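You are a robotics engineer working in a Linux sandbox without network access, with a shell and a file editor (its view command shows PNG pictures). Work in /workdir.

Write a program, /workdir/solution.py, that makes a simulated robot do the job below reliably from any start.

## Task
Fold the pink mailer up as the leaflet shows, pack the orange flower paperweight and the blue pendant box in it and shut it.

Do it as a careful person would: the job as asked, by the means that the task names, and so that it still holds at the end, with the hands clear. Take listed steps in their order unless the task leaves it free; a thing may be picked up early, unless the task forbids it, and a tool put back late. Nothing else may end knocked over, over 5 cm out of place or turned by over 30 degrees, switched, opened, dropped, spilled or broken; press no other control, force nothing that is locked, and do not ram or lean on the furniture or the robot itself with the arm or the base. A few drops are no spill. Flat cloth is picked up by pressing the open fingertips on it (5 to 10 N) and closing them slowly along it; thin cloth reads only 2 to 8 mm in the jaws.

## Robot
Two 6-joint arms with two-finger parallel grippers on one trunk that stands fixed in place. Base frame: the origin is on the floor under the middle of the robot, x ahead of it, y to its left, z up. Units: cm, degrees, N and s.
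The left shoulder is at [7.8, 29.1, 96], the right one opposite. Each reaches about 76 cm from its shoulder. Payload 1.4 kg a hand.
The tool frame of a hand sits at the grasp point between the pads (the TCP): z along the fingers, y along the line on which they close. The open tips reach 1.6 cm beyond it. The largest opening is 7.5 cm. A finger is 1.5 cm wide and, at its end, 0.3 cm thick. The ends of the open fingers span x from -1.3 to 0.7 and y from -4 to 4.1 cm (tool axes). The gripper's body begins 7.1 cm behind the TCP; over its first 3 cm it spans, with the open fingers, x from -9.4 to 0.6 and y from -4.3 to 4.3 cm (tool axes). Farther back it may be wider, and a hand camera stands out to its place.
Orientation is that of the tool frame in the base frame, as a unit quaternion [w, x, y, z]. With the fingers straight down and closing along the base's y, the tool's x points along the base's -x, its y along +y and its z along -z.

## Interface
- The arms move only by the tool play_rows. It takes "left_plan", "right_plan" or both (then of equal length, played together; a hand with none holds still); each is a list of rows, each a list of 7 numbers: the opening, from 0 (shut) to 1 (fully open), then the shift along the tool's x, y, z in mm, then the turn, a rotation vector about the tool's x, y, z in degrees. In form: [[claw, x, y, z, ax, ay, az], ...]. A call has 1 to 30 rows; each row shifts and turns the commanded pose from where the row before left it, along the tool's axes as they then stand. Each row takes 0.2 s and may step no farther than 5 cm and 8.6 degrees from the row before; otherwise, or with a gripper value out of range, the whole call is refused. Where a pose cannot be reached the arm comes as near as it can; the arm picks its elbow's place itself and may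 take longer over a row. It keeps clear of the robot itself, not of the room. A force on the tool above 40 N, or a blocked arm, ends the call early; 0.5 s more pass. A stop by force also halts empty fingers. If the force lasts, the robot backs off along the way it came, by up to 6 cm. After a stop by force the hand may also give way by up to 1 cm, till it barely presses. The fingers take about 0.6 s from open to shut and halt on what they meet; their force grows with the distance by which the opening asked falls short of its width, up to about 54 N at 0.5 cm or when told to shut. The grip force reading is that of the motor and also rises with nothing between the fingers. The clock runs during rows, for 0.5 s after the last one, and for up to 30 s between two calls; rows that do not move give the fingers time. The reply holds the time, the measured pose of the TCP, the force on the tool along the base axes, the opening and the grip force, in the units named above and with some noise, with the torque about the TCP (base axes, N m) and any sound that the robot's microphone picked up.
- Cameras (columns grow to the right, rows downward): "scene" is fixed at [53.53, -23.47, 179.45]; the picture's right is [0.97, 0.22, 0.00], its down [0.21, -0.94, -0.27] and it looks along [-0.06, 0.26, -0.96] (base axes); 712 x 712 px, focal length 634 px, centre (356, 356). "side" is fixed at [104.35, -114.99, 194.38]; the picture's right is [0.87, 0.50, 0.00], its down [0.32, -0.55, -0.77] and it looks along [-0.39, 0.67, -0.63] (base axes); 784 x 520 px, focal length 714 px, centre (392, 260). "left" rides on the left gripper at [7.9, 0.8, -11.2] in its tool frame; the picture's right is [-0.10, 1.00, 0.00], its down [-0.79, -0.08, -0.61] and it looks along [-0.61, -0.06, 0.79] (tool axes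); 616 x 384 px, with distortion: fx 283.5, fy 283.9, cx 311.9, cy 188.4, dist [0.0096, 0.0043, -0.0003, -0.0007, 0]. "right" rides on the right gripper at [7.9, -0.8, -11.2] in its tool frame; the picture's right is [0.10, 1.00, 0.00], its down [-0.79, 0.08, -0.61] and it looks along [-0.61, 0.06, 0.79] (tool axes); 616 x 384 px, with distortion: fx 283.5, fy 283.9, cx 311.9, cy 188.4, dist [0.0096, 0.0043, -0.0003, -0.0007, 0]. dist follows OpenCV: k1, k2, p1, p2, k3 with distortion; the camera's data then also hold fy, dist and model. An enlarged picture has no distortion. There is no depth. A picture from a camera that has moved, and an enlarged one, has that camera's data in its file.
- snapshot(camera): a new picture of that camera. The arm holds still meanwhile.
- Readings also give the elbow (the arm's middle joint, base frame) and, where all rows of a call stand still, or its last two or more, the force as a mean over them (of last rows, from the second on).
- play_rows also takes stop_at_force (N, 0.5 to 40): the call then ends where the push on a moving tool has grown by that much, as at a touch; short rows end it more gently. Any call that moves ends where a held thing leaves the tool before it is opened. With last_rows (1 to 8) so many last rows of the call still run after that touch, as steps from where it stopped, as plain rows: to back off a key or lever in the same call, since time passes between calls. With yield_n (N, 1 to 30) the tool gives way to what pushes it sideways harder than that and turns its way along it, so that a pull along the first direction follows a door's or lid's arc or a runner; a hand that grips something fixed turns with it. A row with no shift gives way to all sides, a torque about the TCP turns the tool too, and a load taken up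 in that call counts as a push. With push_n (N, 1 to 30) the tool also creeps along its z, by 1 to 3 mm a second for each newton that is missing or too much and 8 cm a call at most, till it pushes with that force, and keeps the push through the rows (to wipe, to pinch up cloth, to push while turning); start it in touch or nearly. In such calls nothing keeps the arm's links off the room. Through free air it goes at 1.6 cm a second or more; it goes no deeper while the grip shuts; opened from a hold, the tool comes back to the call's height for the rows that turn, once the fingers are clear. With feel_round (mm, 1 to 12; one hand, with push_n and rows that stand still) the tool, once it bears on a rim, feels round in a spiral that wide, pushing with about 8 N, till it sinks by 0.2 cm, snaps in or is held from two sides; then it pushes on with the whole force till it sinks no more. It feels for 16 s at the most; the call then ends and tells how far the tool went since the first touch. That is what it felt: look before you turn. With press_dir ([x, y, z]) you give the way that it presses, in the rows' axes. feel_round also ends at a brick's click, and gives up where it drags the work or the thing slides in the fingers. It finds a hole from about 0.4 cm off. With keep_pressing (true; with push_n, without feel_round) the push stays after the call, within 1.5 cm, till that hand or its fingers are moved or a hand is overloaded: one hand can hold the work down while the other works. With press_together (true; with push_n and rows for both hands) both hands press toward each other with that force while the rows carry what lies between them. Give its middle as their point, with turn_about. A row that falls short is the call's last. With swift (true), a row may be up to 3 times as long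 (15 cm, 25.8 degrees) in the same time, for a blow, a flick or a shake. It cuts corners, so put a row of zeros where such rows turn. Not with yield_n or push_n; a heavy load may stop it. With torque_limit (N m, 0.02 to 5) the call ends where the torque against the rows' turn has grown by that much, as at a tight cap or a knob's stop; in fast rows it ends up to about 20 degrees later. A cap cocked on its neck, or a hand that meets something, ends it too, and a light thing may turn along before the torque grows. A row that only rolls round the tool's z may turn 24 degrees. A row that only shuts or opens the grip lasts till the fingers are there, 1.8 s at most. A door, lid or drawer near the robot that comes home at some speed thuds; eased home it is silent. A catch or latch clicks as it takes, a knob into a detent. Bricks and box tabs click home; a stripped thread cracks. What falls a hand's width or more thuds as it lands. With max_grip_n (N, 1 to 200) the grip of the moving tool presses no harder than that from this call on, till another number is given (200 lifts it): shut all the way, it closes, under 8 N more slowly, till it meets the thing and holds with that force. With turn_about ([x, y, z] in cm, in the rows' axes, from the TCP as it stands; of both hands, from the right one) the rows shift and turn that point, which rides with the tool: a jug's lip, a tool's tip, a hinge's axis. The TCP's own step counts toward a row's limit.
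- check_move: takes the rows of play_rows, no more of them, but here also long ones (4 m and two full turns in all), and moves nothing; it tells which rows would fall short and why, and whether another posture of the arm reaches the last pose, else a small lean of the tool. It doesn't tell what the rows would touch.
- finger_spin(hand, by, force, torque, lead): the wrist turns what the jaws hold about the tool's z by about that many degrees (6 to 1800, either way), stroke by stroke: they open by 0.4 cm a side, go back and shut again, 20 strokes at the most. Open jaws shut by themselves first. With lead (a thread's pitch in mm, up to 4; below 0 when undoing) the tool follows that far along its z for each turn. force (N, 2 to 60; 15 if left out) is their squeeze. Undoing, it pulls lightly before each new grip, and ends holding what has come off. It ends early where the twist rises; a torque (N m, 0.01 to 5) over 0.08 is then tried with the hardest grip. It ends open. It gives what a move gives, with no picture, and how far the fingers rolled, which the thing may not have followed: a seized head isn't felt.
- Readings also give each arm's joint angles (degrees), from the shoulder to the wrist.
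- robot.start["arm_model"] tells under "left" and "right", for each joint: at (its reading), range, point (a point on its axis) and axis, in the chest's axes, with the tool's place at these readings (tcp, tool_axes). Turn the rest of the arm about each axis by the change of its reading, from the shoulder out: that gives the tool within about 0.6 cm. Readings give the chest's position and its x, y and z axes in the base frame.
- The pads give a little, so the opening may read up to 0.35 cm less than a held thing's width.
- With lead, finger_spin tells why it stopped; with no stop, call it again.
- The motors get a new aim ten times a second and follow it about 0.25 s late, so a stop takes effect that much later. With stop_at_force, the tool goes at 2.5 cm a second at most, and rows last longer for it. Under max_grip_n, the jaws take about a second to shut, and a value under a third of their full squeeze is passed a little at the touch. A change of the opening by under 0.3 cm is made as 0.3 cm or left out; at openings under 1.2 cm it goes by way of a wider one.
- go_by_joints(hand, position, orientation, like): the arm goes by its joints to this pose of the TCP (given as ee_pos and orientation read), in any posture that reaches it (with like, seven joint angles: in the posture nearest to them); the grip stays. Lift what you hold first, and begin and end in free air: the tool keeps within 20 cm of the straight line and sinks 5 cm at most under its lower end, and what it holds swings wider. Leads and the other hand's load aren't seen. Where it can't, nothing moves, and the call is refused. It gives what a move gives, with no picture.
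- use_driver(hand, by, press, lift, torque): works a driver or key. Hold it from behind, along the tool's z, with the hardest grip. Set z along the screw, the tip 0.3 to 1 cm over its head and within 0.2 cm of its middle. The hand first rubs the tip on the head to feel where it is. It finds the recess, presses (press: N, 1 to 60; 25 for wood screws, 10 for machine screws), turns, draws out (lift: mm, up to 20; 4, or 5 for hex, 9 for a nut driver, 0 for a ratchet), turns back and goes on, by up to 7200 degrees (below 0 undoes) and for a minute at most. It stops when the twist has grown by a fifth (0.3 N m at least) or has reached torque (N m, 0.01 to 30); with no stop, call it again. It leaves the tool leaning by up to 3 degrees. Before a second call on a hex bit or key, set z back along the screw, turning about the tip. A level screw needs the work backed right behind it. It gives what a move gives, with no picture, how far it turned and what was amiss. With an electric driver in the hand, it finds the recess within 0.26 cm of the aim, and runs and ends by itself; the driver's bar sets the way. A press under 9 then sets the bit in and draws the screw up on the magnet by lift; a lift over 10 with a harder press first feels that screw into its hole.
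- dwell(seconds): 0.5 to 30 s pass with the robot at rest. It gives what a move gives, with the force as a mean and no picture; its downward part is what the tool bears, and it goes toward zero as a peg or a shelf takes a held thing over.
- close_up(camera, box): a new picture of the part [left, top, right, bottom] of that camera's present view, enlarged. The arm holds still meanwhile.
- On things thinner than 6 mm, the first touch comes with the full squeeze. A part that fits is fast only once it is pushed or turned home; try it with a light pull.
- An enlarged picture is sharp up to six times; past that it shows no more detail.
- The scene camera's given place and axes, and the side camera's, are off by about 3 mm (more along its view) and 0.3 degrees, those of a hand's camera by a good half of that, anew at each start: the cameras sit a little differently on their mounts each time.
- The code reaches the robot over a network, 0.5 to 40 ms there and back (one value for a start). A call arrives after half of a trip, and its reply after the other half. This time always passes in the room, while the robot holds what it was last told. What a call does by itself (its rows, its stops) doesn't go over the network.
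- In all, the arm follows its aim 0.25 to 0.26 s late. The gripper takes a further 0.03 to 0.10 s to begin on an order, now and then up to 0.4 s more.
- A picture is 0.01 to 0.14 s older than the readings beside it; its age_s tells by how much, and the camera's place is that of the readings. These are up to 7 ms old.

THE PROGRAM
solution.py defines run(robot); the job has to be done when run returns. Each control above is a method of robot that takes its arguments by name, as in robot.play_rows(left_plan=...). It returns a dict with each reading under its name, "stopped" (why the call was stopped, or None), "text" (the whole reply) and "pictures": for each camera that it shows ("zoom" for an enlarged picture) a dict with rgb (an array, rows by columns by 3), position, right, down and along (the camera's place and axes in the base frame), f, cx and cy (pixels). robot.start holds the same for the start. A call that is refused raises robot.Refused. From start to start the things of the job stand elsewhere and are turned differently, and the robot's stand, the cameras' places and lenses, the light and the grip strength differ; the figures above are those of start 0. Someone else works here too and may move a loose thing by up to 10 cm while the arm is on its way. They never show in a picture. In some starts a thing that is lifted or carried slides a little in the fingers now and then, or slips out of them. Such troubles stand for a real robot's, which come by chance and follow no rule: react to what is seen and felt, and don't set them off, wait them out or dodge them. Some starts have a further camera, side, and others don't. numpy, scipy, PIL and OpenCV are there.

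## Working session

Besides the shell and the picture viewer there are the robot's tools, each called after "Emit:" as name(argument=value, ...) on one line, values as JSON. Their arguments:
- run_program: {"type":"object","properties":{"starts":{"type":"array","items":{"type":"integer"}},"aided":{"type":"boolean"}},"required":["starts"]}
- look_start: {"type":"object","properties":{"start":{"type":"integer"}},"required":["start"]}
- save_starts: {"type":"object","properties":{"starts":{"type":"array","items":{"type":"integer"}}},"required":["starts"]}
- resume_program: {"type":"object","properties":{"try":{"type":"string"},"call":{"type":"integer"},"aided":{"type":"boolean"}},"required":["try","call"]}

Start 0 reads:
time_s: 0.0
left_ee_pos: [29.31, 15.78, 100.67]
left_orientation: [-0.002, 0.003, 1.0, -0.004]
left_ft_force: [-0.8, 0.5, -0.7]
left_moment: [0.03, 0.02, 0.02]
left_finger_gap: 7.51
left_gripper_force: 0.1
left_joint angles: [26.9, 8.8, 0.0, 89.1, 82.1, 89.5, 26.6]
left_elbow: [11.4, 27.29, 122.08]
right_ee_pos: [27.32, -44.83, 99.61]
right_orientation: [-0.004, 0.004, 1.0, -0.005]
right_ft_force: [0.4, -0.3, 0.6]
right_moment: [0.01, 0.04, -0.02]
right_finger_gap: 7.51
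right_gripper_force: 0.0
right_joint angles: [-29.6, 5.5, 0.0, 95.2, 79.3, 90.7, -29.2]
right_elbow: [9.9, -32.21, 122.3]
chest position: [-0.0, -0.01, 96.0]
chest axes: [[1.0, 0.0, 0.0], [0.0, 1.0, 0.0], [0.0, 0.0, 1.0]]
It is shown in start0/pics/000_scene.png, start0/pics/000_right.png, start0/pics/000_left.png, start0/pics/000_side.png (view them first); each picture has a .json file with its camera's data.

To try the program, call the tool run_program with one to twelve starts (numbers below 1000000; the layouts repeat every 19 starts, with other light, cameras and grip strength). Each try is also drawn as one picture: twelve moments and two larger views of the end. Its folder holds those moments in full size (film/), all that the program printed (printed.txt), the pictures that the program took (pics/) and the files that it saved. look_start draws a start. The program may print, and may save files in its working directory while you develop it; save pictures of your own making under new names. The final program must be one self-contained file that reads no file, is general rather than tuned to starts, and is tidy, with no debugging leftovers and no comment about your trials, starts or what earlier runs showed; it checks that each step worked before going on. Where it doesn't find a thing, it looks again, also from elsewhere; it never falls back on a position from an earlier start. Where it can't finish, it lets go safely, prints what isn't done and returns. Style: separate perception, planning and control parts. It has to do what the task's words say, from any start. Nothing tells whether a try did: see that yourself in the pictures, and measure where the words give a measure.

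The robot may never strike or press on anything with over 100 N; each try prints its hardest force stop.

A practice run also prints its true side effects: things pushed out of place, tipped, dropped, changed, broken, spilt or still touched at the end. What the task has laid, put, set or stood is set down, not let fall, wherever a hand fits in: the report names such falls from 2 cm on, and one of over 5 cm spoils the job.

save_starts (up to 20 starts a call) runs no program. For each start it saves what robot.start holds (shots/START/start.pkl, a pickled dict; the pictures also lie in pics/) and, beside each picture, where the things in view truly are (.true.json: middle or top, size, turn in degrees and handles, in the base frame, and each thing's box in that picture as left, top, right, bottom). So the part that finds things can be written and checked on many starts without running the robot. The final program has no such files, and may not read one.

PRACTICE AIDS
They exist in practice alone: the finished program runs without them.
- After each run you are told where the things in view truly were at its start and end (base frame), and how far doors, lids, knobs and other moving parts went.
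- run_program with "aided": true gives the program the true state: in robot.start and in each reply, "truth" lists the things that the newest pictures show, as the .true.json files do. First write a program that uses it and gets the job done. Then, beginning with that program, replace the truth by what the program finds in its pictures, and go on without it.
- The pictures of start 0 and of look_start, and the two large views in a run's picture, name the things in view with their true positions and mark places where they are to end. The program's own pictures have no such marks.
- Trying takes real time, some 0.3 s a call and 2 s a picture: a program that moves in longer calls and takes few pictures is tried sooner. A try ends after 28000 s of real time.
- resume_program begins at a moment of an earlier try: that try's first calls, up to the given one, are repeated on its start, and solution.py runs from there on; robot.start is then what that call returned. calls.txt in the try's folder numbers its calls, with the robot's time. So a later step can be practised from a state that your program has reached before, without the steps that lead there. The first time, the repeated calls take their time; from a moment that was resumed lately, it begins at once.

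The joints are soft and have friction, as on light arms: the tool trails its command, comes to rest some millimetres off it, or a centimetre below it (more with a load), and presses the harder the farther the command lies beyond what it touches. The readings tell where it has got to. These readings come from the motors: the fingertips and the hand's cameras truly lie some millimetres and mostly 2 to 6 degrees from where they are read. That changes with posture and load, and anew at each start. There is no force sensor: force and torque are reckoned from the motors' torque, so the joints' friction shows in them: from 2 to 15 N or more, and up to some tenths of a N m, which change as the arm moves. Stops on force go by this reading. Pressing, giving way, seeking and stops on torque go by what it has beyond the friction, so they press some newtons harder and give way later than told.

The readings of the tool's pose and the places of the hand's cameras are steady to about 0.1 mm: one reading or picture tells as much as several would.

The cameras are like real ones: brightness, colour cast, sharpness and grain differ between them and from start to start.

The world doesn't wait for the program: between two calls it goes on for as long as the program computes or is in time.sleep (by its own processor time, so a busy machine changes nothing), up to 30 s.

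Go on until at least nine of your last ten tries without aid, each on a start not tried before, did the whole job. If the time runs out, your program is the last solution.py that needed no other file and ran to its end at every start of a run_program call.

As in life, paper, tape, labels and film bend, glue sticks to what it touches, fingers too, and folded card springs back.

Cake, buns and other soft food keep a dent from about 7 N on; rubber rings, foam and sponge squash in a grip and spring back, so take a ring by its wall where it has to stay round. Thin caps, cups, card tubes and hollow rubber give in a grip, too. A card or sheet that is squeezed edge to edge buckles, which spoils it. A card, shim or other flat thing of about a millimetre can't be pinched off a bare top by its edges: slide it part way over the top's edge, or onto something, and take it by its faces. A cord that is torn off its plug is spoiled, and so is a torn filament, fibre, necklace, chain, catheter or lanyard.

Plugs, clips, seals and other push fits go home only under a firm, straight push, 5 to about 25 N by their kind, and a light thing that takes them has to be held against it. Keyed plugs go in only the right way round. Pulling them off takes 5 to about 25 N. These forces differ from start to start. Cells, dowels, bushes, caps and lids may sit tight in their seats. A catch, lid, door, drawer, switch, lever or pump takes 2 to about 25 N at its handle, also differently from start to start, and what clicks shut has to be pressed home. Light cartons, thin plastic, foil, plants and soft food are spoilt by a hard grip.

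```bash
cd /workdir; ls -laR . | head -50; for f in start0/pics/*.json; do echo $f; cat $f; echo; done; nproc; free -g; python3 --version
```

```text
.:
total 16
drwxr-xr-x  4 agent agent 4096 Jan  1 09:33 .
drwxr-xr-x 22 root  root  4096 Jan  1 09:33 ..
drwxr-xr-x  2 agent agent 4096 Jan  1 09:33 pics
drwxr-xr-x  3 agent agent 4096 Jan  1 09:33 start0

./pics:
total 8
drwxr-xr-x 2 agent agent 4096 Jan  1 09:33 .
drwxr-xr-x 4 agent agent 4096 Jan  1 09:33 ..

./start0:
total 12
drwxr-xr-x 3 agent agent 4096 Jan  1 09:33 .
drwxr-xr-x 4 agent agent 4096 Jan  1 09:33 ..
drwxr-xr-x 2 agent agent 4096 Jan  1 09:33 pics

./start0/pics:
total 1916
drwxr-xr-x 2 agent agent   4096 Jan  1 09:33 .
drwxr-xr-x 3 agent agent   4096 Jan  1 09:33 ..
-rw-r--r-- 1 agent agent    275 Jan  1  1970 000_left.json
-rw-r--r-- 1 agent agent 334603 Jan  1  1970 000_left.png
-rw-r--r-- 1 agent agent    275 Jan  1  1970 000_right.json
-rw-r--r-- 1 agent agent 372270 Jan  1  1970 000_right.png
-rw-r--r-- 1 agent agent    195 Jan  1  1970 000_scene.json
-rw-r--r-- 1 agent agent 705392 Jan  1  1970 000_scene.png
-rw-r--r-- 1 agent agent    197 Jan  1  1970 000_side.json
-rw-r--r-- 1 agent agent 519969 Jan  1  1970 000_side.png
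start0/pics/000_left.json
{"position": [21.42, 16.7, 111.9], "right": [0.1033, 0.9946, -0.0092], "down": [0.7877, -0.0761, 0.6113], "along": [0.6073, -0.0704, -0.7914], "f": 283.5, "cx": 311.9, "cy": 188.4, "fy": 283.9, "dist": [0.0096, 0.0043, -0.0003, -0.0007, 0], "model": "radial", "age_s": 0.134}
start0/pics/000_right.json
{"position": [19.56, -45.42, 110.91], "right": [-0.0908, 0.9958, -0.0104], "down": [0.791, 0.0784, 0.6067], "along": [0.605, 0.0469, -0.7949], "f": 283.5, "cx": 311.9, "cy": 188.4, "fy": 283.9, "dist": [0.0096, 0.0043, -0.0003, -0.0007, 0], "model": "radial", "age_s": 0.118}
start0/pics/000_scene.json
{"position": [53.53, -23.47, 179.45], "right": [0.9747, 0.2233, 0.0], "down": [0.215, -0.9384, -0.2706], "along": [-0.0604, 0.2638, -0.9627], "f": 633.9, "cx": 356.0, "cy": 356.0, "age_s": 0.137}
start0/pics/000_side.json
{"position": [104.35, -114.99, 194.38], "right": [0.8665, 0.4991, 0.0], "down": [0.3162, -0.549, -0.7737], "along": [-0.3862, 0.6704, -0.6335], "f": 714.3, "cx": 392.0, "cy": 260.0, "age_s": 0.118}
2
               total        used        free      shared  buff/cache   available
Mem:               3           0           3           0           0           3
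Swap:              0           0           0
Python 3.13.15
```

View /workdir/start0/pics/000_scene.png

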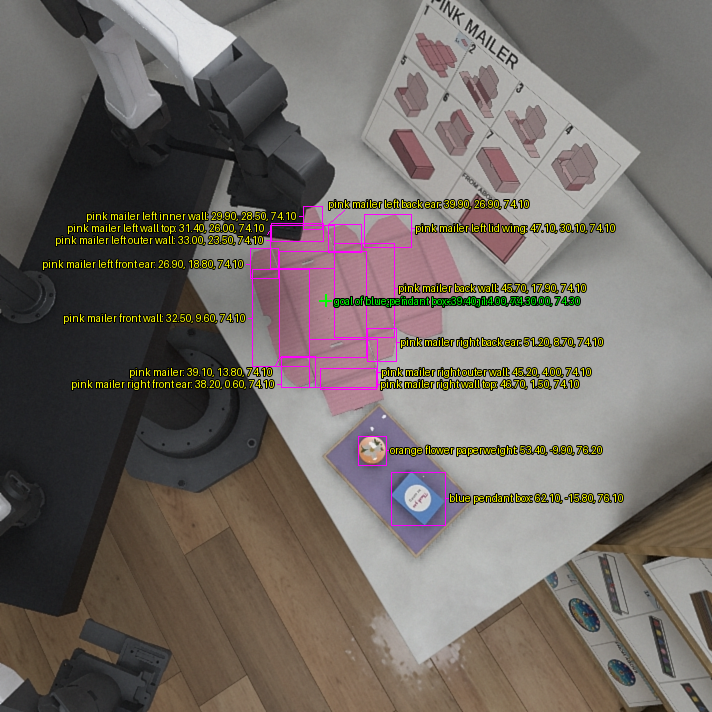

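View /workdir/start0/pics/000_side.png

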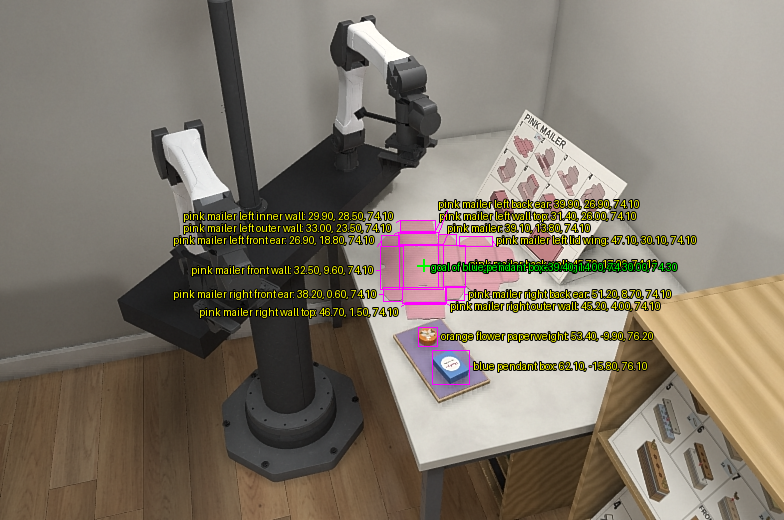

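View /workdir/start0/pics/000_left.png

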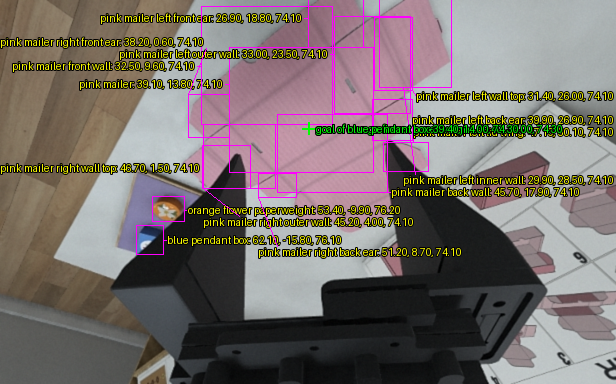

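View /workdir/start0/pics/000_right.png

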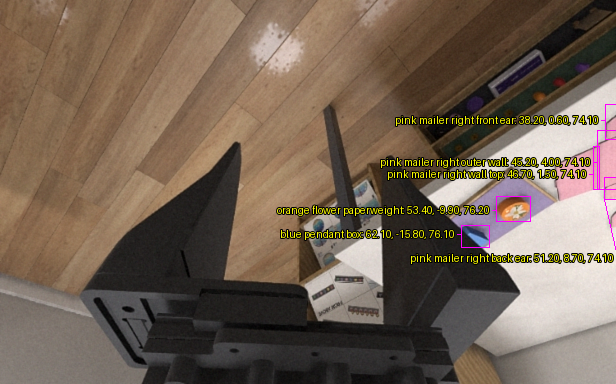

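Emit:
save_starts(starts=[0,1,2,3,4,5,6,7,8,9,10,11,12,13,14,15,16,17,18])

```text
shots/0: start.pkl, pics/000_scene.true.json, pics/000_right.true.json, pics/000_left.true.json, pics/000_side.true.json
shots/1: start.pkl, pics/000_scene.true.json, pics/000_right.true.json, pics/000_left.true.json, pics/000_side.true.json
shots/2: start.pkl, pics/000_scene.true.json, pics/000_right.true.json, pics/000_left.true.json, pics/000_side.true.json
shots/3: start.pkl, pics/000_scene.true.json, pics/000_right.true.json, pics/000_left.true.json, pics/000_side.true.json
shots/4: start.pkl, pics/000_scene.true.json, pics/000_right.true.json, pics/000_left.true.json, pics/000_side.true.json
shots/5: start.pkl, pics/000_scene.true.json, pics/000_right.true.json, pics/000_left.true.json, pics/000_side.true.json
shots/6: start.pkl, pics/000_scene.true.json, pics/000_right.true.json, pics/000_left.true.json, pics/000_side.true.json
shots/7: start.pkl, pics/000_scene.true.json, pics/000_right.true.json, pics/000_left.true.json, pics/000_side.true.json
shots/8: start.pkl, pics/000_scene.true.json, pics/000_right.true.json, pics/000_left.true.json, pics/000_side.true.json
shots/9: start.pkl, pics/000_scene.true.json, pics/000_right.true.json, pics/000_left.true.json, pics/000_side.true.json
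shots/10: start.pkl, pics/000_scene.true.json, pics/000_right.true.json, pics/000_left.true.json, pics/000_side.true.json
shots/11: start.pkl, pics/000_scene.true.json, pics/000_right.true.json, pics/000_left.true.json, pics/000_side.true.json
shots/12: start.pkl, pics/000_scene.true.json, pics/000_right.true.json, pics/000_left.true.json, pics/000_side.true.json
shots/13: start.pkl, pics/000_scene.true.json, pics/000_right.true.json, pics/000_left.true.json, pics/000_side.true.json
shots/14: start.pkl, pics/000_scene.true.json, pics/000_right.true.json, pics/000_left.true.json, pics/000_side.true.json
shots/15: start.pkl, pics/000_scene.true.json, pics/000_right.true.json, pics/000_left.true.json, pics/000_side.true.json
shots/16: start.pkl, pics/000_scene.true.json, pics/000_right.true.json, pics/000_left.true.json, pics/000_side.true.json
shots/17: start.pkl, pics/000_scene.true.json, pics/000_right.true.json, pics/000_left.true.json, pics/000_side.true.json
shots/18: start.pkl, pics/000_scene.true.json, pics/000_right.true.json, pics/000_left.true.json, pics/000_side.true.json
```

```bash
cd /workdir; ls -R shots/0; cat shots/0/pics/000_scene.true.json; python3 -c "
import pickle
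d=pickle.load(open('shots/0/start.pkl','rb'))
for k,v in d.items():
    if k=='pictures':
        for c,p in v.items(): print(c,{a:(b.shape if a=='rgb' else b) for a,b in p.items()})
    else: print(k,':',v)
"; pip list 2>/dev/null
```

```text
shots/0:
pics
start.pkl

shots/0/pics:
000_left.json
000_left.png
000_left.true.json
000_right.json
000_right.png
000_right.true.json
000_scene.json
000_scene.png
000_scene.true.json
000_side.json
000_side.png
000_side.true.json
{"time_s": 0.0, "things": [{"name": "pink mailer", "centre": [39.1, 13.8, 74.1], "size": [17.6, 10.3, 0.3], "yaw": -58.0, "tilt": 0, "foot_top_z": [74.0, 74.3], "box": [279, 251, 366, 357]}, {"name": "orange flower paperweight", "centre": [53.4, -9.9, 76.2], "size": [4.4, 4.4, 2.2], "yaw": -124.0, "tilt": 0, "foot_top_z": [75.1, 77.3], "box": [358, 436, 386, 465]}, {"name": "pink mailer inside", "top": [39.4, 14.0, 74.3], "size": [13.2, 7.6], "yaw": -58.0}, {"name": "blue pendant box", "centre": [62.1, -15.8, 76.1], "size": [5.0, 7.0, 2.0], "yaw": -119.0, "tilt": 0, "foot_top_z": [75.1, 77.1], "box": [391, 472, 445, 525]}, {"name": "pink mailer left front ear", "centre": [26.9, 18.8, 74.1], "handles": [[26.3, 20.5, 74.1]], "moves": "turns", "axis": [0.85, 0.53, 0.0], "pivot": [27.9, 16.8, 74.1], "now": -0.0, "shut_open": [90.0, 0.0], "box": [250, 248, 278, 278]}, {"name": "pink mailer front wall", "centre": [32.5, 9.6, 74.1], "moves": "turns", "axis": [-0.53, 0.85, 0.0], "pivot": [34.7, 11.0, 74.1], "now": 0.0, "shut_open": [90.0, 0.0], "box": [252, 269, 309, 366]}, {"name": "pink mailer left outer wall", "centre": [33.0, 23.5, 74.1], "moves": "turns", "axis": [0.85, 0.53, 0.0], "pivot": [34.4, 21.2, 74.1], "now": -0.0, "shut_open": [90.0, 0.0], "box": [270, 225, 334, 268]}, {"name": "pink mailer left wall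 top", "centre": [31.4, 26.0, 74.1], "moves": "turns", "axis": [0.85, 0.53, 0.0], "pivot": [31.6, 25.7, 74.1], "now": -0.0, "shut_open": [90.0, 0.0], "box": [271, 223, 323, 241]}, {"name": "pink mailer left inner wall", "centre": [29.9, 28.5, 74.1], "handles": [[28.9, 30.1, 74.1]], "moves": "turns", "axis": [0.85, 0.53, 0.0], "pivot": [31.2, 26.3, 74.1], "now": -0.0, "shut_open": [90.0, 0.0], "box": [303, 206, 322, 229]}, {"name": "pink mailer left back ear", "centre": [39.9, 26.9, 74.1], "handles": [[38.6, 28.2, 74.1]], "moves": "turns", "axis": [0.85, 0.53, 0.0], "pivot": [41.2, 25.1, 74.1], "now": 0.0, "shut_open": [90.0, 0.0], "box": [328, 224, 361, 252]}, {"name": "pink mailer back wall", "centre": [45.7, 17.9, 74.1], "moves": "turns", "axis": [0.53, -0.85, 0.0], "pivot": [43.4, 16.5, 74.1], "now": -0.0, "shut_open": [90.0, 0.0], "box": [334, 243, 394, 337]}, {"name": "pink mailer right front ear", "centre": [38.2, 0.6, 74.1], "handles": [[39.5, -0.6, 74.1]], "moves": "turns", "axis": [-0.85, -0.53, 0.0], "pivot": [36.9, 2.4, 74.1], "now": -0.0, "shut_open": [90.0, 0.0], "box": [281, 356, 315, 387]}, {"name": "pink mailer right outer wall", "centre": [45.2, 4.0, 74.1], "moves": "turns", "axis": [-0.85, -0.53, 0.0], "pivot": [43.7, 6.3, 74.1], "now": -0.0, "shut_open": [90.0, 0.0], "box": [309, 339, 377, 387]}, {"name": "pink mailer right wall top", "centre": [46.7, 1.5, 74.1], "moves": "turns", "axis": [-0.85, -0.53, 0.0], "pivot": [46.5, 1.8, 74.1], "now": -0.0, "shut_open": [90.0, 0.0], "box": [320, 368, 376, 389]}, {"name": "pink mailer left lid wing", "centre": [47.1, 30.1, 74.1], "handles": [[47.2, 32.1, 74.1]], "moves": "turns", "axis": [0.85, 0.53, 0.0], "pivot": [47.9, 28.4, 74.1], "now": 0.0, "shut_open": [90.0, 0.0], "box": [364, 214, 411, 247]}, {"name":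 "pink mailer right back ear", "centre": [51.2, 8.7, 74.1], "handles": [[51.8, 7.1, 74.1]], "moves": "turns", "axis": [-0.85, -0.53, 0.0], "pivot": [50.2, 10.7, 74.1], "now": 0.0, "shut_open": [90.0, 0.0], "box": [367, 328, 396, 361]}]}stopped : None
text : time_s: 0.0
left_ee_pos: [29.31, 15.78, 100.67]
left_orientation: [-0.002, 0.003, 1.0, -0.004]
left_ft_force: [-0.8, 0.5, -0.7]
left_moment: [0.03, 0.02, 0.02]
left_finger_gap: 7.51
left_gripper_force: 0.1
left_joint angles: [26.9, 8.8, 0.0, 89.1, 82.1, 89.5, 26.6]
left_elbow: [11.4, 27.29, 122.08]
right_ee_pos: [27.32, -44.83, 99.61]
right_orientation: [-0.004, 0.004, 1.0, -0.005]
right_ft_force: [0.4, -0.3, 0.6]
right_moment: [0.01, 0.04, -0.02]
right_finger_gap: 7.51
right_gripper_force: 0.0
right_joint angles: [-29.6, 5.5, 0.0, 95.2, 79.3, 90.7, -29.2]
right_elbow: [9.9, -32.21, 122.3]
chest position: [-0.0, -0.01, 96.0]
chest axes: [[1.0, 0.0, 0.0], [0.0, 1.0, 0.0], [0.0, 0.0, 1.0]]
time_s : 0.0
left_ee_pos : [29.31, 15.78, 100.67]
left_orientation : [-0.002, 0.003, 1.0, -0.004]
left_ft_force : [-0.8, 0.5, -0.7]
left_moment : [0.03, 0.02, 0.02]
left_finger_gap : 7.51
left_gripper_force : 0.1
left_joint angles : [26.9, 8.8, 0.0, 89.1, 82.1, 89.5, 26.6]
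left_elbow : [11.4, 27.29, 122.08]
right_ee_pos : [27.32, -44.83, 99.61]
right_orientation : [-0.004, 0.004, 1.0, -0.005]
right_ft_force : [0.4, -0.3, 0.6]
right_moment : [0.01, 0.04, -0.02]
right_finger_gap : 7.51
right_gripper_force : 0.0
right_joint angles : [-29.6, 5.5, 0.0, 95.2, 79.3, 90.7, -29.2]
right_elbow : [9.9, -32.21, 122.3]
chest position : [-0.0, -0.01, 96.0]
chest axes : [[1.0, 0.0, 0.0], [0.0, 1.0, 0.0], [0.0, 0.0, 1.0]]
scene {'position': array([ 53.53, -23.47, 179.45]), 'right': array([0.9747, 0.2233, 0.    ]), 'down': array([ 0.215 , -0.9384, -0.2706]), 'along': array([-0.0604,  0.2638, -0.9627]), 'f': 633.9, 'cx': 356.0, 'cy': 356.0, 'age_s': 0.137, 'rgb': (712, 712, 3)}
right {'position': array([ 19.56, -45.42, 110.91]), 'right': array([-0.0908,  0.9958, -0.0104]), 'down': array([0.791 , 0.0784, 0.6067]), 'along': array([ 0.605 ,  0.0469, -0.7949]), 'f': 283.5, 'cx': 311.9, 'cy': 188.4, 'fy': 283.9, 'dist': array([ 0.0096,  0.0043, -0.0003, -0.0007,  0.    ]), 'model': 'radial', 'age_s': 0.118, 'rgb': (384, 616, 3)}
left {'position': array([ 21.42,  16.7 , 111.9 ]), 'right': array([ 0.1033,  0.9946, -0.0092]), 'down': array([ 0.7877, -0.0761,  0.6113]), 'along': array([ 0.6073, -0.0704, -0.7914]), 'f': 283.5, 'cx': 311.9, 'cy': 188.4, 'fy': 283.9, 'dist': array([ 0.0096,  0.0043, -0.0003, -0.0007,  0.    ]), 'model': 'radial', 'age_s': 0.134, 'rgb': (384, 616, 3)}
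side {'position': array([ 104.35, -114.99,  194.38]), 'right': array([0.8665, 0.4991, 0.    ]), 'down': array([ 0.3162, -0.549 , -0.7737]), 'along': array([-0.3862,  0.6704, -0.6335]), 'f': 714.3, 'cx': 392.0, 'cy': 260.0, 'age_s': 0.118, 'rgb': (520, 784, 3)}
arm_model : {'left': {'at': [26.91, 8.79, 0.0, 89.05, 82.09, 89.47, 26.56], 'range': [[-148.0, 173.0], [-88.0, 118.0], [0.0, 0.0], [2.0, 175.0], [-88.0, 88.0], [2.0, 178.0], [-118.0, 118.0]], 'point': [[6.0, 30.0, -4.09], [7.78, 29.09, 0.0], [7.78, 29.09, 0.0], [11.38, 27.27, 26.09], [33.75, 15.91, 28.69], [37.29, 14.12, 21.29], [33.75, 15.88, 17.76]], 'axis': [[0.0, 0.0, -1.0], [0.4526, 0.8917, 0.0], [0.0, 0.0, 0.0], [0.4526, 0.8917, 0.0], [0.4526, 0.8917, 0.0], [0.8917, -0.4526, 0.0012], [0.0031, 0.0088, 1.0]], 'slides': [False, False, False, False, False, False, False], 'tcp': [29.31, 15.79, 4.67], 'tool_axes': [[-1.0, 0.0061, 0.0031], [0.0061, 0.9999, -0.0088], [-0.0031, -0.0088, -1.0]]}, 'right': {'at': [-29.59, 5.51, 0.0, 95.21, 79.32, 90.74, -29.19], 'range': [[-148.0, 173.0], [-88.0, 118.0], [0.0, 0.0], [2.0, 175.0], [-88.0, 88.0], [2.0, 178.0], [-118.0, 118.0]], 'point': [[6.0, -30.0, -4.09], [7.74, -30.99, 0.0], [7.74, -30.99, 0.0], [9.94, -32.24, 26.28], [31.85, -44.67, 27.62], [35.28, -46.62, 20.22], [31.82, -44.71, 16.69]], 'axis': [[0.0, 0.0, 1.0], [0.4938, 0.8696, 0.0], [0.0, 0.0, 0.0], [0.4938, 0.8696, 0.0], [0.4938, 0.8696, 0.0], [-0.8696, 0.4938, 0.0005], [-0.0069, -0.011, -0.9999]], 'slides': [False, False, False, False, False, False, False], 'tcp': [27.33, -44.83, 3.62], 'tool_axes': [[-1.0, 0.007, 0.0068], [0.0069, 0.9999, -0.0111], [-0.0069, -0.011, -0.9999]]}}
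```

```bash
cd /workdir; python3 -c "
import cv2,numpy as np
ims=[cv2.imread(f'shots/{i}/pics/000_scene.png') for i in range(19)]
print([i.shape for i in ims])
for k in range(0,19,6):
    L=[cv2.resize(i,(660,660)) for i in ims[k:k+6]]
    while len(L)<6: L.append(np.zeros_like(L[0]))
    cv2.imwrite(f'pics/mont{k}.png',np.vstack([np.hstack(L[:3]),np.hstack(L[3:])]))
"; python3 -c "import numpy, scipy, cv2, PIL; print(numpy.__version__, scipy.__version__, cv2.__version__, PIL.__version__)"; python3 -c "import matplotlib; print(matplotlib.__version__)"
```

```text
[(712, 712, 3), (712, 712, 3), (712, 712, 3), (712, 712, 3), (712, 712, 3), (712, 712, 3), (712, 712, 3), (712, 712, 3), (712, 712, 3), (712, 712, 3), (712, 712, 3), (712, 712, 3), (712, 712, 3), (712, 712, 3), (712, 712, 3), (712, 712, 3), (712, 712, 3), (712, 712, 3), (712, 712, 3)]
2.3.5 1.16.1 4.12.0 12.3.0Traceback (most recent call last):
  File "<string>", line 1, in <module>
    import matplotlib; print(matplotlib.__version__)
    ^^^^^^^^^^^^^^^^^
ModuleNotFoundError: No module named 'matplotlib'
```

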